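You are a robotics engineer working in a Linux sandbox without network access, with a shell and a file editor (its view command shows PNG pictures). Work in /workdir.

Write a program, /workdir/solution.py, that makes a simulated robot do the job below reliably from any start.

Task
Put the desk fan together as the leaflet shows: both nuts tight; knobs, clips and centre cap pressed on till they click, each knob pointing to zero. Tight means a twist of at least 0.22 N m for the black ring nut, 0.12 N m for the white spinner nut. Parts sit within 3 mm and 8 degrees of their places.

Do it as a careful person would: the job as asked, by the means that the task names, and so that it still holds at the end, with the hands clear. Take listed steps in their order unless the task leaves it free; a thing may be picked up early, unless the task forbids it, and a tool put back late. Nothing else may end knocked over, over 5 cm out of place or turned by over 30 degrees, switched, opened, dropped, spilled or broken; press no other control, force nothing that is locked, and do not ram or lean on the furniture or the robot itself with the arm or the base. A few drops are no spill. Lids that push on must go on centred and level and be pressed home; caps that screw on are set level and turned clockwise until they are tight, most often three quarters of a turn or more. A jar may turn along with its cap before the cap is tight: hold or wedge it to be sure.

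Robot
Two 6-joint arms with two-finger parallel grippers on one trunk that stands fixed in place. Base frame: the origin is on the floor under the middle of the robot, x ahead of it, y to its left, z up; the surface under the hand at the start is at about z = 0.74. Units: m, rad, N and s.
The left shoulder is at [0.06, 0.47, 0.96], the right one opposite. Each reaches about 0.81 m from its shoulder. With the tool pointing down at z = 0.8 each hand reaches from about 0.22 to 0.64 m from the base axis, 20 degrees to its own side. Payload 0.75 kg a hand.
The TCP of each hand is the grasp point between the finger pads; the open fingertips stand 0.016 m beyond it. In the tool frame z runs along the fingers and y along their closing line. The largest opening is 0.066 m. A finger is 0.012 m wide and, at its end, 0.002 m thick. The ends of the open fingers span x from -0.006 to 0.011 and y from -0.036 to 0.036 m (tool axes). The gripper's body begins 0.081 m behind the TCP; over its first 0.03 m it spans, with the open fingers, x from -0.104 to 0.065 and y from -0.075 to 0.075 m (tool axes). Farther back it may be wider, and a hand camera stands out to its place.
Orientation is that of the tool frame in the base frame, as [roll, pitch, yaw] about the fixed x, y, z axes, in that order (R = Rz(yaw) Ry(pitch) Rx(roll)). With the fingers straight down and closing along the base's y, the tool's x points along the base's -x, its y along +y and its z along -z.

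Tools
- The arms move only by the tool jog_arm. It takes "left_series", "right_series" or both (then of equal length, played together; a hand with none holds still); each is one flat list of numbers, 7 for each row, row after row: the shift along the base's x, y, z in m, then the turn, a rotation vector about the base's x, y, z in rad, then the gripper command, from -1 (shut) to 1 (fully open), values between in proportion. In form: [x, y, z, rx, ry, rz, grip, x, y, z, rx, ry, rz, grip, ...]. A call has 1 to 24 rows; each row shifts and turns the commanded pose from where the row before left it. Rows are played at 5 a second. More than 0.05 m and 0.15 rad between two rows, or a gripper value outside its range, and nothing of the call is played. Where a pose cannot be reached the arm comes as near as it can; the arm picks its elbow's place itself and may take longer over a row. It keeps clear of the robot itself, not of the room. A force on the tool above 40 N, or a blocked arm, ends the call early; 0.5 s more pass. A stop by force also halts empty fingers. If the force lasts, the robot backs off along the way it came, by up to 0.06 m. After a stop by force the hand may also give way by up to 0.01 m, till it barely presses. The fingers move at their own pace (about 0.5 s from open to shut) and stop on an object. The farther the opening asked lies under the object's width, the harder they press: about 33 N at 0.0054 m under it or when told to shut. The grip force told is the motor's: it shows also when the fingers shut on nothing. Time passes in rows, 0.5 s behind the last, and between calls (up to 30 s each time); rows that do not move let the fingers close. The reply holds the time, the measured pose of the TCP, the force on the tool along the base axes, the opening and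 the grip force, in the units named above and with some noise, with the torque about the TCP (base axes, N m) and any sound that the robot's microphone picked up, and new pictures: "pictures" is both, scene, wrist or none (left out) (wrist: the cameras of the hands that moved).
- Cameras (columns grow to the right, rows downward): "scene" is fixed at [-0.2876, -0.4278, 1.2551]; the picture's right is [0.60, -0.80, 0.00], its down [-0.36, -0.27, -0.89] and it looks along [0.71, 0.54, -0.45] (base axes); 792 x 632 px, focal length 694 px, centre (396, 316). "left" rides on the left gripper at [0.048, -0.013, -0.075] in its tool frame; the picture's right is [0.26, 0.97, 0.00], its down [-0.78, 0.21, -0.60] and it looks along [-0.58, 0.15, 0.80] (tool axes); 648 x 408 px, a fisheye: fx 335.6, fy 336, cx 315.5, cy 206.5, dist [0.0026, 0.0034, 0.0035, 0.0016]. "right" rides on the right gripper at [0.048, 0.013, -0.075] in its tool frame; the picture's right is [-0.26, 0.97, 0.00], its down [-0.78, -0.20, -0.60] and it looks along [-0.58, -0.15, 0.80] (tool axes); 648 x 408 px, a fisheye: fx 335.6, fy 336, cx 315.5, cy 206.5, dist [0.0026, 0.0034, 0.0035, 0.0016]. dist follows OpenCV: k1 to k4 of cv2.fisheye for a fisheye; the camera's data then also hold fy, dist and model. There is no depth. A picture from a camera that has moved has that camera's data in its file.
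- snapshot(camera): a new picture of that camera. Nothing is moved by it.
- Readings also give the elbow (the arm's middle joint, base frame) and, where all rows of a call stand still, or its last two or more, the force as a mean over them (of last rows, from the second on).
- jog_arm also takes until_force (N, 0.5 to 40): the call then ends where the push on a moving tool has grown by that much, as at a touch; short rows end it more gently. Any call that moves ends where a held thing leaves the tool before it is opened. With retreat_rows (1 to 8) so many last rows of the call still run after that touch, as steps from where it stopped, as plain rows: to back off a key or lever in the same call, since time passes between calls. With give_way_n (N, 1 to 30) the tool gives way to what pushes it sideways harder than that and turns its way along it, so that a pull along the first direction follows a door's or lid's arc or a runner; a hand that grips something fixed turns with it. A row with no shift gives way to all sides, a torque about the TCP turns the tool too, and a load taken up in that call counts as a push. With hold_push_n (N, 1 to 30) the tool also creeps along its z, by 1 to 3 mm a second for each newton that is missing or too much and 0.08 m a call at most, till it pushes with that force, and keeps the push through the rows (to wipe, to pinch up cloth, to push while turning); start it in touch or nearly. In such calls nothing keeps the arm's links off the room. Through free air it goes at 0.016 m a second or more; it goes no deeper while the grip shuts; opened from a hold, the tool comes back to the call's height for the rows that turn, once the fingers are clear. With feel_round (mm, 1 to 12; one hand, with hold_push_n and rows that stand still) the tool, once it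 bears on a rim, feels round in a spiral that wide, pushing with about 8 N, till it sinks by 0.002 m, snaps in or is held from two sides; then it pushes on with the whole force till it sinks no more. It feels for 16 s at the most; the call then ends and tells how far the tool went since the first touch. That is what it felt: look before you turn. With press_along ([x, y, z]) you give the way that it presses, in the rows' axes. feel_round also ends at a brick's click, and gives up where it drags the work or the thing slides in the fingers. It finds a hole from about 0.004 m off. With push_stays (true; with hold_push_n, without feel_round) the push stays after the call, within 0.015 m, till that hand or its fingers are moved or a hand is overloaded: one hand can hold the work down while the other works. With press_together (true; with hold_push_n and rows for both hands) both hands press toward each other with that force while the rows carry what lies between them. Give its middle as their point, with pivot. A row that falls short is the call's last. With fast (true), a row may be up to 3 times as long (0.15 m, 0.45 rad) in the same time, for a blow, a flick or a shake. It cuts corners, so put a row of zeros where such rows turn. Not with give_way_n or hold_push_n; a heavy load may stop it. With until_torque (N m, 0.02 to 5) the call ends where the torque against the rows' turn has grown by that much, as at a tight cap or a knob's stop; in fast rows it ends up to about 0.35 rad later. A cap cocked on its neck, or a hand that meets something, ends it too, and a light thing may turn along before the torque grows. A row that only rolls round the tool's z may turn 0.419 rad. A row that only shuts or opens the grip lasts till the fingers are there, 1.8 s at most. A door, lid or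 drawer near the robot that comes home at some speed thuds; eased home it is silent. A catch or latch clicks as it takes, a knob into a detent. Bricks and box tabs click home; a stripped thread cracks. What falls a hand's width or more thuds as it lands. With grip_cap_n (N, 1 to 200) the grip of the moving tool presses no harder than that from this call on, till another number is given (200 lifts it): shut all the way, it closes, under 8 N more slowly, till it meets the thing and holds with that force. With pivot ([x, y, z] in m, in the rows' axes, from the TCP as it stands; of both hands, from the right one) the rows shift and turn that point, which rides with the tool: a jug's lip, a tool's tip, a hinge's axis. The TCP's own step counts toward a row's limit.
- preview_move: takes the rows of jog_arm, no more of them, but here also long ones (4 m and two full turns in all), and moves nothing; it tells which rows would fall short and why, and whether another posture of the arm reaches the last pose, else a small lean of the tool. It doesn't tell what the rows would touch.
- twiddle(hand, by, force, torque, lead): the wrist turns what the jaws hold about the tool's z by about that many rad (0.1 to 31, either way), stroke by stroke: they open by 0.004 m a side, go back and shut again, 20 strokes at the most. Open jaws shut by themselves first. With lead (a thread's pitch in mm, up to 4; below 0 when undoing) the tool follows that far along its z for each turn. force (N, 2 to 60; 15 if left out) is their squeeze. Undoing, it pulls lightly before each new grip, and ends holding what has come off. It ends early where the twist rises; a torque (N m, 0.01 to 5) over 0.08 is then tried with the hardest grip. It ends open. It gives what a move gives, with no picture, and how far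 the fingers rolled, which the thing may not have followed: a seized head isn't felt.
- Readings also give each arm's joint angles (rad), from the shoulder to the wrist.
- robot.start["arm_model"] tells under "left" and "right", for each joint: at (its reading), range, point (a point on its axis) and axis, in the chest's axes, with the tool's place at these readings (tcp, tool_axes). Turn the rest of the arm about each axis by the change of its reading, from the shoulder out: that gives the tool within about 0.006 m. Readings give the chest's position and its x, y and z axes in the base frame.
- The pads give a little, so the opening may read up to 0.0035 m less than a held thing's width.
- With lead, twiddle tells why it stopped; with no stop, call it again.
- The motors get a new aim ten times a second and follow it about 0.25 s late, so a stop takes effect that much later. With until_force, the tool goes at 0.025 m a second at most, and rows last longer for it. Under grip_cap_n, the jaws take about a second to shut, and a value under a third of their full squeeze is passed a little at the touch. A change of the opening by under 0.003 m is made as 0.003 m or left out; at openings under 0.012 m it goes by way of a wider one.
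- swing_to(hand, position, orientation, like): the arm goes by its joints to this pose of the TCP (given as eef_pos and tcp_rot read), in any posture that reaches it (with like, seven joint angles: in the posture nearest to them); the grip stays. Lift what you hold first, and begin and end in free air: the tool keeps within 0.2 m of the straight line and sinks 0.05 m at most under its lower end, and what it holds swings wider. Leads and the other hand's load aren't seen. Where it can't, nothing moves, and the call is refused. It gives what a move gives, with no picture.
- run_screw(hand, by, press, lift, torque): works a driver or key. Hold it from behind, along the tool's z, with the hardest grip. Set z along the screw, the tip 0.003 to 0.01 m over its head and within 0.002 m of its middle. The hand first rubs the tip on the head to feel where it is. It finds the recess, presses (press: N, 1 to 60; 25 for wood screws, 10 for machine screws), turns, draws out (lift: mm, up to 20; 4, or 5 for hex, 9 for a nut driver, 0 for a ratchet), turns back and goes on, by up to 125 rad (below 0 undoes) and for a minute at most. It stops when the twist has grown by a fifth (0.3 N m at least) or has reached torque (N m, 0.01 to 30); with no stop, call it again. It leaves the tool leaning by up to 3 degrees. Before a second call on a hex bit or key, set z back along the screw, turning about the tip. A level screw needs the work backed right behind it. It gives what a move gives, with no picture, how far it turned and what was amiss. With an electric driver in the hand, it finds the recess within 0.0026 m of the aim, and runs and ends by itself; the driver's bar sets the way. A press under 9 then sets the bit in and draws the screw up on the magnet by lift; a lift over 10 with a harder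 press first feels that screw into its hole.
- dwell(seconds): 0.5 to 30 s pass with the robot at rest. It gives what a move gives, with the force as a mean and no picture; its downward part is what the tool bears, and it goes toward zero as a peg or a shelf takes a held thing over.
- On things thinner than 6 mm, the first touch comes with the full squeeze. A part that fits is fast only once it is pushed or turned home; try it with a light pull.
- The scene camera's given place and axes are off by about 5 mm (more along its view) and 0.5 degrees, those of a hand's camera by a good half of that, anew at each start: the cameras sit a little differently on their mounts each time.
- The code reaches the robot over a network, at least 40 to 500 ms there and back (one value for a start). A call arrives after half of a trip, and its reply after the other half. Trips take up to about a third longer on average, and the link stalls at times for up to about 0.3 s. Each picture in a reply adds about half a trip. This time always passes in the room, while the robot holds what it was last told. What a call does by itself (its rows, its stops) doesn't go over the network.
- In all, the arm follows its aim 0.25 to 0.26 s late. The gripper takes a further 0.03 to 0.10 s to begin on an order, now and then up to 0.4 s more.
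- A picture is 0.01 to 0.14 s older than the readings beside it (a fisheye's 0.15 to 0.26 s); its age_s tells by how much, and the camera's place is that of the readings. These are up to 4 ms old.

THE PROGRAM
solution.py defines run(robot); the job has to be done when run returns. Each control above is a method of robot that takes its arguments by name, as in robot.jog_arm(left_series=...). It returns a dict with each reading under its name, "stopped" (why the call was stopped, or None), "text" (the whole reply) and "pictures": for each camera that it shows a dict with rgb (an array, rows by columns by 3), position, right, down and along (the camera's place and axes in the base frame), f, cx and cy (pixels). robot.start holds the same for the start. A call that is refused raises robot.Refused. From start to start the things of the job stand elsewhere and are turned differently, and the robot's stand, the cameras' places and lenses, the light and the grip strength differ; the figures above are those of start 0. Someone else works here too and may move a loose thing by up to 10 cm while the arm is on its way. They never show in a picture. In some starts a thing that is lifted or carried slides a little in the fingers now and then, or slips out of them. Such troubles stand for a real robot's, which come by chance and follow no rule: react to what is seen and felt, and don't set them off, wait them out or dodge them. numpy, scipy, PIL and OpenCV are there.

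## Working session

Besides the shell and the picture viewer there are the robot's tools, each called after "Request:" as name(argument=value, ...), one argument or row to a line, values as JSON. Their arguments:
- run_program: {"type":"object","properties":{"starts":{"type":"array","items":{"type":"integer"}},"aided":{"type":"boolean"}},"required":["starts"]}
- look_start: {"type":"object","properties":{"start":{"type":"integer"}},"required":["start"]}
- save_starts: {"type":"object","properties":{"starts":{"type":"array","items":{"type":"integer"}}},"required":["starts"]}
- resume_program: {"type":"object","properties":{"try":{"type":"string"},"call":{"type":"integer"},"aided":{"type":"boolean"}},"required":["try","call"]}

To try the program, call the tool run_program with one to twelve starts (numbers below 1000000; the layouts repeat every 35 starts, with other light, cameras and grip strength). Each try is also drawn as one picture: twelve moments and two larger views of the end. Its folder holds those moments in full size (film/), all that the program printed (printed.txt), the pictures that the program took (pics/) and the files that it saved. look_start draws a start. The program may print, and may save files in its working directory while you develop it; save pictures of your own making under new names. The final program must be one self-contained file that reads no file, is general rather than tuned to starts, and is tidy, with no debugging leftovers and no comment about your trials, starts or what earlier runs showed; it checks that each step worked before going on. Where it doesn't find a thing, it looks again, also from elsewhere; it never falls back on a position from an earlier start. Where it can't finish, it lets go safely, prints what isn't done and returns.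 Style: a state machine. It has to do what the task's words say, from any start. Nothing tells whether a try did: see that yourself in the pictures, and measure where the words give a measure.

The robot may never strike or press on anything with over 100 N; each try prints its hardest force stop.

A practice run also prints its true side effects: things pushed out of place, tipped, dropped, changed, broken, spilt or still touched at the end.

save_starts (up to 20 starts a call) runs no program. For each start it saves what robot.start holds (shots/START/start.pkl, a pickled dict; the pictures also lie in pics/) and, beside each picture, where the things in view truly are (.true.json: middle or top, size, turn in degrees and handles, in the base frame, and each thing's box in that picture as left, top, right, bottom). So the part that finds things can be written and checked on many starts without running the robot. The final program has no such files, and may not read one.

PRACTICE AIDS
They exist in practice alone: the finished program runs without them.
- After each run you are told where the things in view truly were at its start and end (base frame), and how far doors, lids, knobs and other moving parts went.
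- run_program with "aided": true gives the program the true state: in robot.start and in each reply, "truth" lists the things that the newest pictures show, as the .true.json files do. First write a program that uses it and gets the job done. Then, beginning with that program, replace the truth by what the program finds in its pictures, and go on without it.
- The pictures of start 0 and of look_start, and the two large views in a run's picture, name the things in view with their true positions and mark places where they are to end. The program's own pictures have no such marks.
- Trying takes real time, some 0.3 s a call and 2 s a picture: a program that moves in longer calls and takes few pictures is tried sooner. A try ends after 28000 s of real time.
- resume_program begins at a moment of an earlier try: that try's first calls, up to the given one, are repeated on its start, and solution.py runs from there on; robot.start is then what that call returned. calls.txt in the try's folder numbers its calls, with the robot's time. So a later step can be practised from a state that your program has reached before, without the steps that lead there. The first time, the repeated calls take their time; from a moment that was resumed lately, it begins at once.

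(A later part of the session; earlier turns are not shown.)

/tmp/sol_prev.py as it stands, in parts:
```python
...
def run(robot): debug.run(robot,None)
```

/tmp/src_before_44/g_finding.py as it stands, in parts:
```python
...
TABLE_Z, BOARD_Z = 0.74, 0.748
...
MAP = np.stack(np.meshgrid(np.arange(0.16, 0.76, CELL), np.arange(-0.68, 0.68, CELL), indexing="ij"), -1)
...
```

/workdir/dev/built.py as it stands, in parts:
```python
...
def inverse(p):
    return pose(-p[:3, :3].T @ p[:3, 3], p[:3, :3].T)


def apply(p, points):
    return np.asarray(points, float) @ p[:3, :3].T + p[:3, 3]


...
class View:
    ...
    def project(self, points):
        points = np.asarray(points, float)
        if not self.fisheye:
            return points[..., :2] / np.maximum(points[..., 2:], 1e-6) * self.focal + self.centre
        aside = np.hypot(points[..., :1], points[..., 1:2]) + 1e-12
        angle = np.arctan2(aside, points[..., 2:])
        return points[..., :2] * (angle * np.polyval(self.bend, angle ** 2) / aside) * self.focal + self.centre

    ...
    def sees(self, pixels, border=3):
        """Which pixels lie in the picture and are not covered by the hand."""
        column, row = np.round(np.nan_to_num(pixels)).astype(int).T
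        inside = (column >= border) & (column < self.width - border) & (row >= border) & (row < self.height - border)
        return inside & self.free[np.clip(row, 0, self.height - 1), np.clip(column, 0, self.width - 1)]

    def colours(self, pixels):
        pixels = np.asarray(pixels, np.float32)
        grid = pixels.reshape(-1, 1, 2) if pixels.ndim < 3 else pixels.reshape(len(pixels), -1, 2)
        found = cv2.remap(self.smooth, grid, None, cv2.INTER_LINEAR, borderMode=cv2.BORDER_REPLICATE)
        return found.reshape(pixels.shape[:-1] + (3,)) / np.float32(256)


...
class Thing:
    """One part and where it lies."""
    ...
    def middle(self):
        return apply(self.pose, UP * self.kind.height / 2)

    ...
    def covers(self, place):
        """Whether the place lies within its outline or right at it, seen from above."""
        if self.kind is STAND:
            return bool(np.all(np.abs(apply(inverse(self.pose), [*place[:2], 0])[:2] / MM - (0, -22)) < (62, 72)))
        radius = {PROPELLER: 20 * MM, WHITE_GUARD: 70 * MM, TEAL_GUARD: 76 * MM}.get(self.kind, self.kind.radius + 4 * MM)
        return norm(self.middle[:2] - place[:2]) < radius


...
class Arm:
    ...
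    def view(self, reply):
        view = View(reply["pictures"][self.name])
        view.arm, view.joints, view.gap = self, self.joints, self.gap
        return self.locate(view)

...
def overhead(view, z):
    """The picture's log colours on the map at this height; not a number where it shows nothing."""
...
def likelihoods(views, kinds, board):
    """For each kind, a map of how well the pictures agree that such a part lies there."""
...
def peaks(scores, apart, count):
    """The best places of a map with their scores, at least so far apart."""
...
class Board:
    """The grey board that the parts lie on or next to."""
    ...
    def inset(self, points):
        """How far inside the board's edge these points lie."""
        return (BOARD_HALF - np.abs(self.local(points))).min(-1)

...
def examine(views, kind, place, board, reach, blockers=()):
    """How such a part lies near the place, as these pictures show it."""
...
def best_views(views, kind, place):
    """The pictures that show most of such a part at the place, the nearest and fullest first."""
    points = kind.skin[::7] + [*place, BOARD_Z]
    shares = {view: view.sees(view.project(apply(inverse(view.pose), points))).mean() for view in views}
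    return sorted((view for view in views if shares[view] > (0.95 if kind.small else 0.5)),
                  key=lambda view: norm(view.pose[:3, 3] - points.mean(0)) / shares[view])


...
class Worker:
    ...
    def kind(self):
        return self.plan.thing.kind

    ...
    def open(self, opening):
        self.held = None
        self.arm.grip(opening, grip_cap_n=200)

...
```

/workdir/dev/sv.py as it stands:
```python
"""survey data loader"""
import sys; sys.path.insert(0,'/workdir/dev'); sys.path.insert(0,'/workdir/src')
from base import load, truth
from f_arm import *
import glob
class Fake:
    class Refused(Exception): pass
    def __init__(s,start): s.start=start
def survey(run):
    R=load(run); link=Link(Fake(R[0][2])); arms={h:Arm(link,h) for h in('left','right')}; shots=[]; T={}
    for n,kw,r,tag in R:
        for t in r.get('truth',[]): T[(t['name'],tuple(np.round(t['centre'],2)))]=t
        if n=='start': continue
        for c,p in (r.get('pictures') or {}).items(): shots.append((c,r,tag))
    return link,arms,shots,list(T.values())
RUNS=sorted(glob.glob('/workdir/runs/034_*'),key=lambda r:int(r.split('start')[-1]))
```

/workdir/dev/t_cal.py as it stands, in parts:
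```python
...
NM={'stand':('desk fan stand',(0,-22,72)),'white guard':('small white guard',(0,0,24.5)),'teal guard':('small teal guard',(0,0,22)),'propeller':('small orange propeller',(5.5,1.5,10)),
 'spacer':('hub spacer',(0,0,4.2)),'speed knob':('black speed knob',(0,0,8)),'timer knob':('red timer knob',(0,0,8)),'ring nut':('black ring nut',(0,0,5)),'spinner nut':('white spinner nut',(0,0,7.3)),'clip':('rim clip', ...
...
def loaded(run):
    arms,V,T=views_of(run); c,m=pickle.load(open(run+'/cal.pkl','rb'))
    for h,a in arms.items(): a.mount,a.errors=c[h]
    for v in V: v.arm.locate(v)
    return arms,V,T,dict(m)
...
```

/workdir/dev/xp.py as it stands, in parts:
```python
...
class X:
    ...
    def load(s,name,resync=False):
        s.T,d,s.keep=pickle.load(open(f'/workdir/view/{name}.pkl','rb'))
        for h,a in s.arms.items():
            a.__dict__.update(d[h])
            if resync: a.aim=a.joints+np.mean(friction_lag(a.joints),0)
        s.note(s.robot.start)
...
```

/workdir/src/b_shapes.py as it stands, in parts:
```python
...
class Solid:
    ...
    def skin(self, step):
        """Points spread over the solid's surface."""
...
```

```bash
cd /workdir && python - <<'E'
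import cv2,numpy as np
ims=[]
for n in (561,567,572,585):
    im=cv2.imread(f'runs/045_start106/ov/{n:04d}.jpg'); ims.append(im[150:750,300:1100])
cv2.imwrite('view/c.jpg',np.vstack([np.hstack(ims[:2]),np.hstack(ims[2:])]))
E
sed -n '/^\[618\]/,$p' runs/045_start106/log.txt | grep -v 'bear\|aimed' | cut -c1-170 | awk 'NR<20 || /\[(79[0-9]|8[0-6][0-9])\]/' | head -70
```

```text
[618] !! stopped in row 9 (right hand): the force on the tool passed its limit at 43 N (the readings are from after the stop); the commande
Setback in step 'insert': stopped in row 9 (right hand): the force on the tool passed its limit at 43 N (the readings are from after the stop); the commanded pose is now 
[618] == recover t=1378 cpu=118
[621]   held sup 0.98/24 d [ 0.3 -0.4 -0.3 -0.  -0.2 -0. ]  
[621] == offer t=1382 cpu=118
[623]   held sup 0.57/24 d [ 0.2 -0.2  0.4  0.   0.   0. ]  
[623]   fan sup 0.40/85 d [ 1.4  0.4  0.9  0.1  0.1 -0.1] part-seat [-1.2 -0.8 16.5  0.2 -0.2  0.1] TRUE-seat [-16.5   9.9  17.7] yaw 0 tilt 10
[623] == insert t=1389 cpu=119
[624]   held sup 0.61/24 d [ 0.1 -0.1  0.2  0.   0.   0. ]  
[624]   fan sup 0.41/84 d [ 0.2  0.3  0.1  0.1 -0.1  0.1] part-seat [-1.3 -1.1 16.6  0.1 -0.2  0. ] TRUE-seat [-16.5   9.9  17.7] yaw 0 tilt 10
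[626]   probed 12.2 F=[ 3.5  1.5 19.4] gap=11.3 TRUE-seat [-11.5  10.9  16.7] yaw 0 tilt 16
[627]   held sup 0.68/23 d [-0.5  0.2  0.3 -0.  -0.  -0. ]  
[627]   fan sup 0.52/41 d [-8.5  3.5 -1.9 -0.3  0.1  4.1] part-seat [ 7.9 -8.2 16.1  1.9 -0.8 -4.5] TRUE-seat [-11.5  10.9  15.7] yaw 0 tilt 16
[628]   held sup 0.61/23 d [ 0.1  0.2 -0.1 -0.   0.1  0. ]  
[628]   fan sup 0.43/78 d [ 1.1 -1.4  0.2  0.2  0.   0.2] part-seat [ 3.9 -5.2 25.4  1.9 -1.1 -4.2] TRUE-seat [-14.5  11.9  25.7] yaw 0 tilt 16
[637]   held sup 0.50/24 d [-0.2  0.3 -0.4 -0.   0.   0. ]  
[637]   fan sup 0.74/102 d [ 19.8 -17.7   2.5   0.    0.3  -0.7] part-seat [-19.3  19.1  17.2   1.5   0.7   1.2] TRUE-seat [-17.4  16.8  19.7] yaw 0 tilt 17
[644]   probed -0.5 F=[1.9 2.1 6. ] gap=11.3 TRUE-seat [ 0.6 -1.2  3.7] yaw 0 tilt 15
[645]   held sup 0.23/24 d [-0.7 -0.2  0.3  0.  -0.   0. ]  
[790]   loose sup 0.86/180 d [-1.3  0.1  0.8 -0.   0.3  0. ] at [ 577.7 -392.8  748. ] yaw 0 tilt 0 TRUE [ 568. -402.  755.] yaw 7.0 tilt 0
[790] == take t=1797 cpu=179
[794]   shut [ 3.8  0.4 19.8] F=[7.2 1.  0.3] gap=37.1 
[795]   held sup 0.67/153 d [-0.1 -0.2 -0.3 -0.4  0.4  0. ]  
[795] == offer t=1805 cpu=179
[797]   held sup 0.74/154 d [-0.2  0.   0.3  0.2  0.   0. ]  
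[797]   fan sup 0.00/0 d [ 0.  0. -0. -0. -0. -0.] part-seat [-2.3  1.6 25.2  0.4 -0.3  0. ] TRUE-seat [-1.9  0.7 24.5] yaw 0 tilt 1
[797] == recover t=1812 cpu=181
[800]   held sup 0.74/154 d [ 0.  -0.  -0.1 -0.1  0.  -0. ]  
[800] == offer t=1817 cpu=181
[801]   held sup 0.75/154 d [-0.   0.   0.1  0.2  0.   0. ]  
[801]   fan sup 0.82/10 d [-0.6  1.7  0.5 -0.2 -0.1  0. ] part-seat [ 2.7 -2.7 22.9  0.4 -0.1 -0.3] TRUE-seat [ 2.1 -2.3 22.5] yaw 0 tilt 1
[801] == insert t=1820 cpu=181
[803]   held sup 0.76/154 d [-0.1  0.   0.2  0.2 -0.1  0. ]  
[803]   fan sup 0.47/45 d [-101.7  -92.8   -0.5    0.1    0.1  -18.2] part-seat [100.9  94.   17.3   0.2  -0.3  18.4] TRUE-seat [-0.9  1.7 16.5] yaw 0 tilt 1
[809]   probed 0.6 F=[0.1 1.4 3.6] gap=37.1 TRUE-seat [-103.9  -90.3    3.5] yaw 0 tilt 1
[810]   held sup 0.69/155 d [ 0.3 -0.  -0.4 -0.2  0.1 -0. ]  
[810]   fan sup 0.89/151 d [102.7  92.9   0.8   0.1  -0.   18.7] part-seat [-102.3  -93.3    3.8   -0.5   -0.   -18.7] TRUE-seat [-103.9  -90.3    3.5] yaw 0 tilt 1
[811]   held sup 0.67/155 d [-0. -0.  0. -0. -0.  0.]  
[811]   fan sup 0.87/138 d [ 0.1 -0.5 -0.5 -0.3  0.1 -0.3] part-seat [-102.6  -94.7   16.9   -0.5   -0.1  -18.4] TRUE-seat [-103.9  -91.3   16.5] yaw 0 tilt 1
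[813]   held sup 0.75/154 d [-0.2 -0.   0.3  0.2 -0.1 -0. ]  
[813]   fan sup 0.57/37 d [-112.1  -18.1   -0.2    0.3   -0.    18.9] part-seat [111.9  17.5  16.5  -0.3   0.1 -19. ] TRUE-seat [ 0.1 -0.3 15.5] yaw 0 tilt 1
[815]   probed 0.9 F=[0.4 1.6 2.8] gap=37.1 TRUE-seat [-110.9  -16.3    4.5] yaw 0 tilt 1
[816]   held sup 0.72/154 d [ 0.4  0.  -0.5 -0.3 -0.5 -0. ]  
[816]   fan sup 0.60/72 d [-85.2 -23.5   2.1  -0.   -0.2  19.5] part-seat [ 86.6  23.6   2.6  -0.2  -0.5 -19.5] TRUE-seat [-110.9  -16.3    4.5] yaw 0 tilt 1
[817]   held sup 0.70/153 d [-0.  -0.   0.  -0.  -0.1 -0. ]  
[817]   fan sup 0.54/72 d [ 3.1 -0.1  0.5  0.   0.1  0. ] part-seat [ 83.3  23.5  14.2  -0.1  -0.5 -19.6] TRUE-seat [-110.9  -16.3   16.5] yaw 0 tilt 1
[819]   held sup 0.69/155 d [-0.1  0.   0.1  0.1  0.2  0. ]  
[819]   fan sup 0.57/117 d [ 46.3 100.8  -4.3   0.    0.3  -2.8] part-seat [ -47.7 -100.1   21.7    0.2   -0.1    3. ] TRUE-seat [-194.9  -38.3   18.5] yaw 0 tilt 0
[826]   probed 0.7 F=[0.2 1.8 3.6] gap=37.1 TRUE-seat [-144.9   61.7    2.5] yaw 0 tilt 1
[827]   held sup 0.63/153 d [ 0.2 -0.  -0.2 -0.2 -0.1 -0. ]  
[827]   fan sup 0.59/70 d [-60.6 -62.9   2.5   0.   -0.3  20.3] part-seat [ 61.7  63.5   2.3   0.4   0.1 -20.7] TRUE-seat [-144.9   61.7    2.5] yaw 0 tilt 1
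[828]   held sup 0.62/153 d [ 0.1  0.  -0.1  0.  -0.2 -0. ]  
[828]   fan sup 0.60/70 d [ 2.3  0.3  0.2 -0.   0.1 -0.3] part-seat [ 59.5  63.3  14.4   0.6  -0.2 -20.4] TRUE-seat [-144.9   61.7   15.5] yaw 0 tilt 1
[830]   held sup 0.69/154 d [-0.3 -0.2  0.4 -0.1  0.5  0. ]  
[830]   fan sup 0.48/139 d [ 96.4 -45.3  -2.   -0.1  -0.1   3.9] part-seat [-95.7  45.   21.    0.    0.9  -4. ] TRUE-seat [-203.9   -0.3   18.5] yaw 0 tilt 1
[836]   probed 1.6 F=[0.6 2.1 2.4] gap=37.1 TRUE-seat [-109.9  -47.3    3.5] yaw 0 tilt 0
[837]   held sup 0.67/155 d [ 0.1  0.2 -0.3  0.2 -0.  -0. ]  
[837]   fan sup 0.63/85 d [  62.3 -100.6   -0.    -0.    -0.   -18.8] part-seat [-62.5 100.2   5.7   0.4   0.   18.9] TRUE-seat [-109.9  -47.3    3.5] yaw 0 tilt 0
[838]   held sup 0.68/155 d [ 0.  0. -0.  0.  0. -0.]  
[838]   fan sup 0.58/97 d [ 0.3 -0.2 -0.8 -0.2 -0.1  0.1] part-seat [-62.6  99.9  17.9   0.3   0.4  18.9] TRUE-seat [-109.9  -47.3   15.5] yaw 0 tilt 0
[840]   held sup 0.63/154 d [ 0.  -0.  -0.2 -0.1 -0.  -0. ]  
[840]   fan sup 0.65/110 d [ 29.5 111.5   3.2   0.3  -0.4 -12.8] part-seat [ -27.4 -110.6   13.8   -0.2    0.1   12.9] TRUE-seat [ -48.9 -148.3   14.5] yaw 0 tilt 1
[844]   probed 0.5 F=[1.  2.7 3.7] gap=37.1 TRUE-seat [-18.9 -36.3   6.5] yaw 0 tilt 1
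[845]   held sup 0.67/154 d [-0.4 -0.2  0.6  0.   0.3 -0. ]  
[845]   fan sup 0.72/101 d [-95.1  20.8  -2.2   0.2   0.5 -22.3] part-seat [ 94.  -19.    7.6  -0.2  -0.1  22.3] TRUE-seat [-18.9 -36.3   6.5] yaw 0 tilt 1
[846]   held sup 0.67/154 d [ 0.1  0.  -0.4 -0.2  0.3 -0. ]  
[846]   fan sup 0.75/92 d [ 0.1  0.5 -0.7 -0.1  0.1  0.1] part-seat [ 93.9 -19.3  20.1  -0.5   0.3  22.3] TRUE-seat [-18.9 -36.3  18.5] yaw 0 tilt 1
[849]   held sup 0.72/154 d [ 0.  -0.   0.4  0.1 -0.5  0. ]  
[849]   fan sup 0.45/107 d [104.9 100.4   0.6   0.1  -0.   -0.1] part-seat [-105.5 -100.4   18.    -0.4   -0.2   -0. ] TRUE-seat [-111.9  -15.3   16.5] yaw 0 tilt 1
[850] !! stopped in row 20 (right hand): the force on the tool passed its limit at 43 N (the readings are from after the stop); the command
```

View /workdir/view/c.jpg

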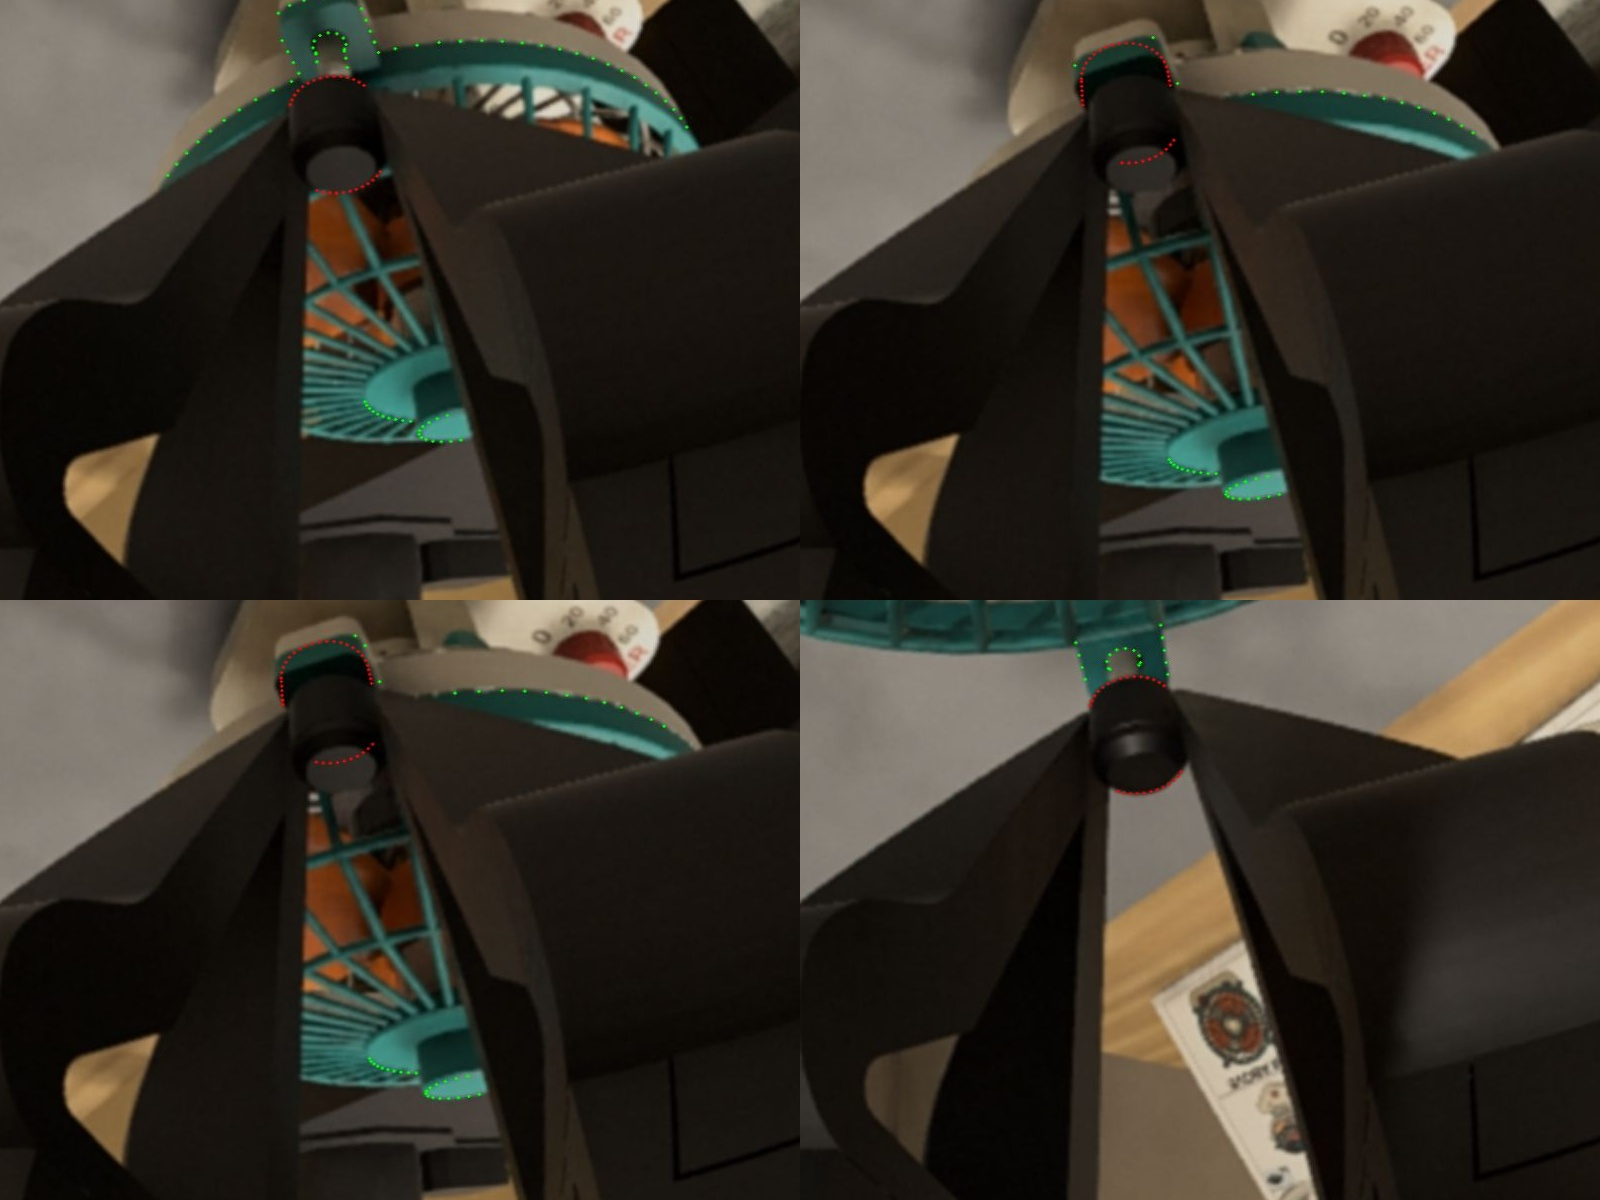

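```bash
cd /workdir && cat > dev/t_moved.py <<'E'
import sys,glob,pickle,numpy as np,os,re
for d in sorted(sum((glob.glob('/workdir/runs/%s_*'%p) for p in sys.argv[1:]),[])):
    if not os.path.exists(d+'/rec.pkl'): continue
    last={}; hands=[]; out=[]
    with open(d+'/rec.pkl','rb') as f:
        while True:
            try: n,name,kw,r=pickle.load(f)
            except Exception: break
            if 'left_eef_pos' in r: hands.append((n,np.array(r['left_eef_pos']),np.array(r['right_eef_pos'])))
            for t in r.get('truth',[]):
                if t['name']=='rim clip' or 'centre' not in t: continue
                c=np.array(t['centre']); k=t['name']
                if k in last and np.linalg.norm(c-last[k][1])>.015:
                    near=min([np.linalg.norm(h-last[k][1]) for m,a,b in hands if m>=last[k][0] for h in (a,b)]+[9])
                    if near>.06 and ('guard' not in k and 'stand' not in k or near>.12): out.append(f"{k[-12:]}@{last[k][0]}-{n} {np.linalg.norm(c-last[k][1])*1e3:.0f}mm near{near*1e3:.0f}")
                last[k]=(n,c)
    if out: print(os.path.basename(d),out[:5])
E
python dev/t_moved.py 045 039 038 037 036 035 034 033 | cut -c1-260; echo; grep -h -A4 ' felt' runs/03[5-9]_*/log.txt runs/045*/log.txt | grep 'felt' | cut -c1-110 | head -40
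```

```text
[311]   felt F=[-0.1  3.   4.9] gap=25.1 TRUE-seat [0.1 0.2 0.5] yaw -7 tilt 1
[214]   felt F=[-2.  -2.1  0.8] gap=24.8 TRUE-seat [ 0.4 -0.2  0.5] yaw 0 tilt 1
[785]   felt F=[-4.1  3.4  0.3] gap=11.9 TRUE-seat [-0.  -2.8  3.7] yaw 0 tilt 14
[813]   felt F=[ 4.4 -1.6  7.4] gap=11.5 TRUE-seat [-0.4  6.3  8.7] yaw 0 tilt 2
[844]   felt F=[-4.7  3.   0.3] gap=11.5 TRUE-seat [-0.4 -0.7  2.7] yaw 0 tilt 9
[578]   felt F=[1.4 1.  3.5] gap=11.9 TRUE-seat [-0.4  1.8  0.7] yaw 0 tilt 4
[599]   felt F=[ -6.2 -14.4  -0.8] gap=11.9 TRUE-seat [-1.3  0.2  2.7] yaw 0 tilt 1Traceback (most recent call last):
  File "/workdir/dev/t_moved.py", line 10, in <module>
    for t in r.get('truth',[]):
             ^^^^^
AttributeError: 'str' object has no attribute 'get'
```

```bash
cd /workdir && for f in runs/045_start102 runs/039_start10[0-7]; do awk '/PLAN centre cap.*MOUNT/{p=1} p&&/fan sup|probed|Setback/' $f/log.txt | cut -c1-150 | head -5; done; grep -n 'stand \[' runs/045_start105/log.txt | cut -c1-220 | head -5; cat dev/t_find.py
```

```text
[714]   fan sup 0.69/88 d [ 0.2  1.6 -0.1 -0.4 -0.3 -0.4] part-seat [-4.  -2.3 20.5  0.5 -0.1  0.7] TRUE-seat [-5.  -3.4 19.5] yaw 0 tilt 0
[716]   fan sup 0.69/76 d [ 0.   0.2  0.5  0.  -0.  -0. ] part-seat [ 0.9 -0.5 16.8 -0.2  0.1  0. ] TRUE-seat [ 0.  -0.4 16.5] yaw 0 tilt 1
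[719]   probed 3.7 F=[4.9 6.6 8.9] gap=37.2 TRUE-seat [0.  1.6 7.5] yaw 0 tilt 10
[720]   fan sup 0.72/74 d [ 0.2 -0.4 -0.2 -0.1  0.   0.1] part-seat [ 0.5  0.8  8.8 -9.7  0.4 -0.2] TRUE-seat [0.  1.6 7.5] yaw 0 tilt 10
[721]   fan sup 0.70/115 d [ 0.3  1.4 -0.1  0.6 -0.2  0.1] part-seat [  0.9   1.6  21.7 -10.4   0.6  -0.3] TRUE-seat [ 0.   1.6 20.5] yaw 0 tilt 10
4:   stand [534.5  90.7] 94 things whi(562,267) tea(517,-142) rin(571,431) cen(521,-287) spe(269,-11)/24 tim(360,-80) spi(384,446)/19 spa(263,307) cli(347,114) cli(351,-119) cli(337,-278) cli(313,-216) 12
9:   stand [534.3  90.7] 94 things whi(562,267) tea(516,-142) pro(302,216) rin(572,429) cen(520,-287) spe(361,-79) spi(385,447)/23 spa(262,309) cli(349,116) cli(351,-120) cli(312,-217) cli(336,-278) 12
14:   stand [534.1  90.7] 94 things whi(561,267) tea(516,-142) pro(302,215) rin(571,430) cen(520,-286) spe(267,-16)/31 tim(359,-80) spi(383,446)/20 spa(263,307) cli(346,114) cli(351,-119) cli(312,-216) cli(336,-276) 13
65:   stand [362.6   4.3] -90 things whi(561,268) tea(516,-140) pro(302,217) rin(572,430) cen(520,-286) spe(377,-175) tim(423,-272) spi(384,448)/28 spa(262,309) cli(312,-216) cli(348,-119) cli(424,184) cli(338,-276) 13
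270:   stand [364.2  10.7] -87 things tea(518,-139) pro(494,-307)/9 cen(522,-285) spi(384,449)/28 cli(312,-216) cli(338,-277) cli(424,185) cli(348,-119) 13
from t_cal import *
ALL=[STAND,SPEED_KNOB,TIMER_KNOB,WHITE_GUARD,RING_NUT,SPACER,PROPELLER,SPINNER_NUT,TEAL_GUARD,CAP]+[CLIP]*4
def go(run):
    arms,V,T,marks=loaded(run); t0=time.time(); board=Board(V); marks=[Thing(k,marks[k.name]) for k in ALL if k.name in marks]
    things=find_things(V,[k for k in ALL if k not in [m.kind for m in marks]],board,marks)
    print(run[-7:],'found',len(things)+len(marks),'t',round(time.time()-t0))
    for th,sup,score in find_things.options:
        e,t=err(th,T); ok=norm(e[:2])<20
        if ok and th not in things and any(o.kind is th.kind and norm(o.middle-th.middle)<.015 for o in things): continue
        if (th in things)!=ok or ok and (abs(e[2])>3 or abs(tilt_of(th.pose)/DEG-t['tilt'])>7 or sup<0.6 or score<0.5 and th.kind.small): print('   ','TAKEN' if th in things else 'left ',th.kind.name,th.middle*1e3,'score',round(score,2),'sup',round(sup,2),'err',e,'tilt',round(tilt_of(th.pose)/DEG),t['tilt'])
    for k in set(ALL):
        for t in T:
            if t['name']==NM[k.name][0] and not any(th.kind is k and norm(th.middle-t['centre'])<.035 for th in things+marks): print('    MISSING',k.name,t['centre'],t['tilt'])
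    pickle.dump((board.pose,[(th.kind.name,th.pose) for th in things+marks]),open(run+'/things.pkl','wb'))
if __name__=='__main__':
    for run in (RUNS[int(sys.argv[1])::2] if len(sys.argv)<3 else ['/workdir/runs/034_start'+s for s in sys.argv[2:]]): go(run)
```

```bash
cd /workdir && sed -i "s/for t in r.get('truth',\[\]):/for t in (r.get('truth',[]) if isinstance(r,dict) else []):/; s/try: n,name,kw,r=pickle.load(f)/try: n,name,kw,r=pickle.load(f); r.keys()/" dev/t_moved.py && python dev/t_moved.py 045 039 038 037 036 035 | cut -c1-260; cat dev/t_cal.py | head -50; sed -n 1,200p src/b_shapes.py | grep -n 'class \|def \|^[A-Z]'
```

```text
039_start102 ['k speed knob@639-640 26mm near152', 'd timer knob@639-640 18mm near151', 'k speed knob@685-686 21mm near144', 'd timer knob@685-686 31mm near136', 'ack ring nut@685-686 20mm near67']
039_start103 ['k speed knob@617-618 104mm near149', 'd timer knob@617-618 90mm near153']
039_start104 ['ge propeller@559-560 127mm near794']
039_start106 ['ge propeller@371-372 110mm near813']
045_start101 ['purple lead@244-756 482mm near123']
045_start106 ['centre cap@803-804 136mm near136', 'centre cap@813-814 113mm near107', 'centre cap@819-820 111mm near108', 'centre cap@830-831 106mm near114', 'centre cap@840-841 114mm near111']
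from sv import *
from g_finding import *
import time,pickle
np.set_printoptions(precision=1,suppress=True,linewidth=200)
U=np.array([1e3]*3+[57.3]*3)
NM={'stand':('desk fan stand',(0,-22,72)),'white guard':('small white guard',(0,0,24.5)),'teal guard':('small teal guard',(0,0,22)),'propeller':('small orange propeller',(5.5,1.5,10)),
 'spacer':('hub spacer',(0,0,4.2)),'speed knob':('black speed knob',(0,0,8)),'timer knob':('red timer knob',(0,0,8)),'ring nut':('black ring nut',(0,0,5)),'spinner nut':('white spinner nut',(0,0,7.3)),'clip':('rim clip',(0,0,6.3)),'centre cap':('centre cap',(0,0,7))}
def err(th,T):
    n,c=NM[th.kind.name]; ts=[t for t in T if t['name']==n]
    t=min(ts,key=lambda t:norm(np.array(t['centre'])-th.middle)); R=rot_z(t['yaw']*DEG)
    p=np.array(t['centre'])-R@np.array([c[0],c[1],0])*MM
    return np.r_[(th.middle-p)*1e3,wrap(yaw_of(th.pose)/DEG-t['yaw'],th.kind.period) if th.kind.period else 0],t
def views_of(run):
    link,arms,shots,T=survey(run); V=[]
    for c,r,tag in shots:
        if c=='scene': continue
        link.latest=r; v=arms[c].view(r); v.tag=tag; V.append(v)
    return arms,V,T
def prep(run):
    arms,V,T=views_of(run); t0=time.time()
    for a in arms.values():
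        vs=[v for v in V if v.arm is a]
        a.mount=max((fit_mount(v,a.mount,v.gap) for v in vs[2:6]),key=lambda f:f[1])[0]
        for v in vs: a.locate(v)
    SV=[v for v in V if v.tag=='survey']
    board=Board(SV); t1=time.time(); marks=find_landmarks(SV,board); t2=time.time()
    print(run[-7:],[(k,max(f+[0])) for k,f in find_landmarks.log])
    g=Gauge(list(arms.values())); g.add(marks,SV,45*MM); t3=time.time()
    print('   survey',[sum(s[0] is a for s in g.sightings) for a in g.arms],*[err(m,T)[0][[0,1,3]] for m in marks]); E=[a.errors for a in g.arms]
    g.add(marks,[v for v in V if v.tag!='survey'],20*MM)
    for v in V: v.arm.locate(v)
    print('   all   ',[sum(s[0] is a for s in g.sightings) for a in g.arms],*[err(m,T)[0][[0,1,3]] for m in marks],'change',*[(a.errors-e)[:6]/DEG for a,e in zip(g.arms,E)],'t',*np.diff([t0,t1,t2,t3,time.time()]).round())
    pickle.dump(({h:(a.mount,a.errors) for h,a in arms.items()},[(m.kind.name,m.pose) for m in marks]),open(run+'/cal.pkl','wb'))
def loaded(run):
    arms,V,T=views_of(run); c,m=pickle.load(open(run+'/cal.pkl','rb'))
    for h,a in arms.items(): a.mount,a.errors=c[h]
    for v in V: v.arm.locate(v)
    return arms,V,T,dict(m)
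if __name__=='__main__':
    for run in RUNS[int(sys.argv[1])::2]: prep(run)
8:ANY, LIGHT, DARK, TEAL, WARM = range(5)
11:def rounded_outline(a, b, radius, count):
25:def lifted(flat, z):
29:class Solid:
34:    def __init__(self, outline, z, look=LIGHT, shows="tcbs", at=None, hole=None, pitch=2.5,
49:    def edges(self, eye):
79:    def contour(self, eye, side):
91:    def hides(self, points, eye, margin):
112:    def skin(self, step):
123:class Wire:
128:    def __init__(self, first, last, outward, look, count):
134:    def edges(self, eye):
140:class Body:
141:    def __init__(self, solids):
144:    def __add__(self, other):
147:    def moved(self, where):
154:    def all_edges(self, eye):
158:    def hides(self, points, eye, margin):
165:    def edges(self, eye):
172:class Hull:
175:    def __init__(self, points):
179:    def distance(self, points):
186:def placed(x=0.0, y=0.0, z=0.0, rotation=None):
190:def round_about(degrees):
```

```bash
cd /workdir && for a in "100 153" "101 369" "102 406" "107 156"; do set -- $a; grep -B4 -A0 -m1 "is not where it was" runs/045_start$1/log.txt | cut -c1-200; grep -A6 -m1 "is not where it was" runs/045_start$1/log.txt | grep 'stand \[\|PLAN\|loose' | cut -c1-200; echo; done
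```

```text
   PLAN timer knob right at [ 343.6 -250.3] lean 20 cost 0.6 MOUNT [ 32. -66.]
[150] == approach t=478 cpu=81
[152]   loose sup 0.91/106 d [ 6.2  5.9  2.3  0.1 -0.2  2.6] at [ 349.8 -244.4  749.2] yaw 70 tilt 0 TRUE [ 342. -248.  756.] yaw 69.0 tilt 0
[153]   loose sup 0.01/106 d [  0.5   0.9  -0.5  -0.2   0.2 -54.9] at [ 350.4 -243.4  748.7] yaw 15 tilt 0 TRUE [ 429. -279.  756.] yaw 78.0 tilt 0
Setback in step 'approach': the timer knob is not where it was
   stand [365.2  -4.4] -89 things whi(541,258) tea(557,-244) pro(365,302) rin(293,454)/17 cen(322,-119) tim(430,-278) spi(403,418) spa(597,156) cli(536,-113) cli(299,-175) cli(362,-309) cli(654,-91) 1
   PLAN timer knob right at [ 430.8 -278.8] lean 20 cost 1.3 MOUNT [ 32. -66.]

   PLAN spacer left at [328.4 293. ] lean 10 cost 0.6 MOUNT [0. 0.]
[366] == approach t=845 cpu=98
[368]   loose sup 0.93/144 d [-1.2 -1.1  0.4 -0.6  0.1 -0. ] at [327.2 291.9 748.4] yaw -0 tilt 1 TRUE [329. 297. 752.] yaw -20.0 tilt 0
[369]   loose sup 0.05/144 d [ 4.2  4.2 -1.1  0.4 -0.  -0. ] at [331.4 296.1 747.2] yaw -0 tilt 0 TRUE [428. 300. 752.] yaw -17.0 tilt 0
Setback in step 'approach': the spacer is not where it was
   stand [356.8  -7.8] -79 things tea(555,-207) pro(347,174) cen(478,-336) spi(271,71) spa(428,298) cli(422,-428) cli(407,-275) cli(414,-139) cli(366,-186) 13
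   PLAN spacer left at [428.7 298. ] lean 10 cost 0.6 MOUNT [0. 0.]

[405] == choose t=950 cpu=95
   PLAN spinner nut left at [628.3 299.5] lean 20 cost 0.9 FERRY [544. 328.]
[405] == approach t=950 cpu=95
[406]   loose sup 0.17/61 d [11.7 21.1  1.4  0.5  7.7 -2.4] at [636.5 320.2 747.2] yaw 1 tilt 37 TRUE [486. 445. 755.] yaw 169.0 tilt 0
Setback in step 'approach': the spinner nut is not where it was
   stand [360.2  13.3] -101 things tea(532,-149) cen(301,-299) spi(486,448) cli(424,-212) cli(588,-265) cli(427,187) cli(284,175) 13
   PLAN spinner nut left at [486.3 448.2] lean -0 cost 0.9 MOUNT [0. 0.]

   PLAN speed knob right at [ 305.4 -277.8] lean 20 cost 1.9 MOUNT [-32. -66.]
[154] == approach t=440 cpu=106
[155]   loose sup 0.93/106 d [-7.2  7.5 -0.4  0.4  0.3  0.1] at [ 298.3 -270.3  747.2] yaw 155 tilt 1 TRUE [ 305. -277.  756.] yaw 155.0 tilt 0
[156]   loose sup 0.01/106 d [-0.3  2.1  0.  -0.3 -0.3 15.3] at [ 298.  -268.1  747.2] yaw 170 tilt 0 TRUE [ 372. -293.  756.] yaw 155.0 tilt 0
Setback in step 'approach': the speed knob is not where it was
   stand [350.4  -3.6] -86 things whi(545,26) tea(560,-321) pro(623,246)/11 rin(309,197) cen(287,-370) spe(371,-296) tim(378,159) spi(434,176) spa(306,136) cli(404,-276) cli(457,-297) cli(425,111) cli
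   PLAN speed knob right at [ 371.1 -296. ] lean 20 cost 1.6 MOUNT [-32. -66.]
```

```bash
cd /workdir/dev && cat sv.py | head -30; cat > t_col.py <<'E'
from t_cal import *
ALL=[STAND,SPEED_KNOB,TIMER_KNOB,WHITE_GUARD,RING_NUT,SPACER,PROPELLER,SPINNER_NUT,TEAL_GUARD,CAP]+[CLIP]*4
def tone(view,board):
    l=overhead(view,BOARD_Z); s=l[np.isfinite(l[...,0])&(board.inset(MAP)>.02)]
    return np.median(s,0) if len(s)>1500 else None
def colour(view,th):
    k=th.kind; mid=UP*k.height/2
    pts=mid+(k.skin-mid)*.7 if k.small else k.skin[norm(k.skin[:,:2],axis=1)<.05]
    px=view.project(apply(inverse(view.pose)@th.pose,pts)); px=px[view.sees(px)]
    return np.median(np.log(view.colours(px)+12),0) if len(px) else np.full(3,np.nan)
def go(run):
    arms,V,T,marks=loaded(run); board=Board(V); marks=[Thing(k,marks[k.name]) for k in ALL if k.name in marks]
    tones={v:tone(v,board) for v in V}
    tn={a:np.median([t for v,t in tones.items() if v.arm is a and t is not None],0) for a in arms.values()}
    kinds=[k for k in dict.fromkeys(ALL) if k not in [m.kind for m in marks]]
    maps=likelihoods(V,kinds,board); out=[]
    for k in kinds:
        for place,score in list(peaks(maps[k]*board.near(MAP),min(2*k.radius,.05),8 if k is CLIP else 4)):
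            sh=best_views(V,k,place)[:3]
            if not sh or any(m.covers(place) for m in marks) or score<.3*k.small: continue
            fit=examine(sh,k,place,board,.007 if k.small else .03,[(m.kind.body,m.pose) for m in marks]); th=Thing(k,fit.pose)
            t=min(T,key=lambda t:norm(np.array(t['centre'])[:2]-th.middle[:2])); d=norm(np.array(t['centre'])[:2]-th.middle[:2])
            c=np.nanmedian([colour(v,th)-tn[v.arm] for v in sh],0)
            out.append((run[-3:],k.name,t['name'] if d<.02 else 'none',fit.support,score,c,th.middle,t['tilt']))
    return out,[[(t-tn[v.arm]) for v,t in tones.items() if t is not None and v.arm is a] for a in arms.values()],list(tn.values())
res=[go(r) for r in RUNS[int(sys.argv[1])::2]]
pickle.dump(res,open(f'/tmp/col{sys.argv[1]}.pkl','wb'))
E
(OPENBLAS_NUM_THREADS=1 python t_col.py 0 > /tmp/c0.txt 2>&1 &) ; OPENBLAS_NUM_THREADS=1 timeout 570 python t_col.py 1 2>&1 | tail -3; ls -la /tmp/col*.pkl
```

```text
"""survey data loader"""
import sys; sys.path.insert(0,'/workdir/dev'); sys.path.insert(0,'/workdir/src')
from base import load, truth
from f_arm import *
import glob
class Fake:
    class Refused(Exception): pass
    def __init__(s,start): s.start=start
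def survey(run):
    R=load(run); link=Link(Fake(R[0][2])); arms={h:Arm(link,h) for h in('left','right')}; shots=[]; T={}
    for n,kw,r,tag in R:
        for t in r.get('truth',[]): T[(t['name'],tuple(np.round(t['centre'],2)))]=t
        if n=='start': continue
        for c,p in (r.get('pictures') or {}).items(): shots.append((c,r,tag))
    return link,arms,shots,list(T.values())
RUNS=sorted(glob.glob('/workdir/runs/034_*'),key=lambda r:int(r.split('start')[-1]))
-rw-r--r-- 1 agent agent 31658 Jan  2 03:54 /tmp/col0.pkl
-rw-r--r-- 1 agent agent 32729 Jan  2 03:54 /tmp/col1.pkl
```

```bash
cd /workdir/dev && cat > t_col2.py <<'E'
from t_cal import *
np.set_printoptions(precision=2,suppress=True,linewidth=200)
res=pickle.load(open('/tmp/col0.pkl','rb'))+pickle.load(open('/tmp/col1.pkl','rb'))
rows=sum((r[0] for r in res),[])
def f(c): return np.array([c[1],c[0]-c[1],c[2]-c[1]])
print('tone scatter',np.std(np.concatenate([np.array(x) for r in res for x in r[1]]),0),np.abs(np.concatenate([np.array(x) for r in res for x in r[1]])).max(0))
for k in dict.fromkeys(r[1] for r in rows):
    tr=[r for r in rows if r[1]==k and r[2]==NM[k][0] and r[3]>.5]; F=np.array([f(r[5]) for r in tr]); q=np.array([r[3]*(.5+.6*r[4]) for r in tr])
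    print(k,len(tr),'min',F.min(0),'max',F.max(0),'q',np.sort(q)[:3],'sup',np.sort([r[3] for r in tr])[:3])
    fa=[r for r in rows if r[1]==k and r[2]!=NM[k][0] and r[3]*((.5+.6*r[4]) if k not in('propeller',) else 1)>.45]
    by={}
    for r in fa: by.setdefault(r[2],[]).append(r)
    for n,rs in by.items():
        F=np.array([f(r[5]) for r in rs]); print('      ',n,len(rs),'min',F.min(0),'max',F.max(0),'qmax %.2f'%max(r[3]*(.5+.6*r[4]) for r in rs))
E
python t_col2.py
```

```text
tone scatter [0.08 0.06 0.06] [0.48 0.22 0.22]
speed knob 12 min [-1.23  0.01 -0.04] max [-0.67  0.1   0.02] q [0.84 0.88 0.88] sup [0.89 0.89 0.9 ]
       black ring nut 4 min [-0.99  0.01 -0.05] max [-0.76  0.09  0.01] qmax 0.59
       red timer knob 3 min [-0.82  0.92 -0.16] max [-0.58  1.02 -0.13] qmax 0.85
       none 1 min [-0.7   0.02  0.01] max [-0.7   0.02  0.01] qmax 0.63
timer knob 12 min [-0.83  0.73 -0.19] max [-0.47  1.02 -0.08] q [0.81 0.85 0.86] sup [0.85 0.86 0.86]
       red plug 8 min [-0.8   0.41 -0.28] max [-0.19  0.96 -0.1 ] qmax 0.54
       none 1 min [-0.39  0.5  -0.24] max [-0.39  0.5  -0.24] qmax 0.51
ring nut 12 min [-1.18  0.01 -0.1 ] max [-0.83  0.12  0.01] q [0.87 0.88 0.89] sup [0.88 0.88 0.89]
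       red timer knob 1 min [-0.31  0.39 -0.04] max [-0.31  0.39 -0.04] qmax 0.56
       black speed knob 3 min [-0.91  0.04 -0.12] max [-0.58  0.09 -0.02] qmax 0.47
spacer 12 min [-0.32  0.02 -1.07] max [ 0.28  0.26 -0.47] q [0.82 0.83 0.85] sup [0.8  0.84 0.91]
       none 5 min [-0.34  0.41 -1.06] max [-0.06  0.63 -0.53] qmax 0.48
       small orange propeller 2 min [-0.81  0.49 -0.79] max [-0.26  0.52 -0.69] qmax 0.57
propeller 12 min [-0.33  0.26 -0.73] max [-0.01  0.54 -0.28] q [0.51 0.53 0.54] sup [0.87 0.87 0.89]
       none 4 min [-0.58  0.19 -0.39] max [ 0.    0.42 -0.19] qmax 0.33
spinner nut 10 min [ 0.26 -0.03 -0.05] max [0.5  0.03 0.06] q [0.69 0.69 0.72] sup [0.68 0.71 0.72]
       centre cap 12 min [ 0.18 -0.04 -0.11] max [0.4  0.04 0.03] qmax 0.86
       white plug 1 min [ 0.26  0.06 -0.04] max [ 0.26  0.06 -0.04] qmax 0.61
       purple plug 3 min [-0.65  0.43  0.51] max [-0.5   0.49  0.63] qmax 0.53
       none 1 min [-0.03 -0.    0.  ] max [-0.03 -0.    0.  ] qmax 0.74
centre cap 12 min [ 0.15 -0.01 -0.11] max [ 0.35  0.05 -0.03] q [0.65 0.73 0.76] sup [0.71 0.76 0.77]
       none 4 min [-0.    0.18 -0.3 ] max [ 0.11  0.19 -0.25] qmax 0.49
       purple plug 3 min [-0.54  0.19 -0.25] max [-0.04  0.44  0.57] qmax 0.48
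clip 46 min [-1.2   0.01 -0.17] max [-0.67  0.14  0.04] q [0.78 0.86 0.86] sup [0.85 0.86 0.89]
       black ring nut 18 min [-1.42  0.01 -0.27] max [-0.31  0.17  0.03] qmax 0.79
       black speed knob 10 min [-1.43  0.01 -0.05] max [-0.99  0.15  0.01] qmax 0.60
       none 5 min [-1.23  0.   -0.44] max [-0.44  0.46 -0.01] qmax 0.68
       small orange propeller 5 min [-0.89  0.17 -1.04] max [-0.56  0.81 -0.03] qmax 0.64
       red timer knob 3 min [-0.89  0.93 -0.17] max [-0.71  0.99 -0.13] qmax 0.57
       red plug 2 min [-0.71  0.86 -0.12] max [-0.59  0.9  -0.11] qmax 0.61
       hub spacer 1 min [-0.53  0.2  -0.27] max [-0.53  0.2  -0.27] qmax 0.53
```

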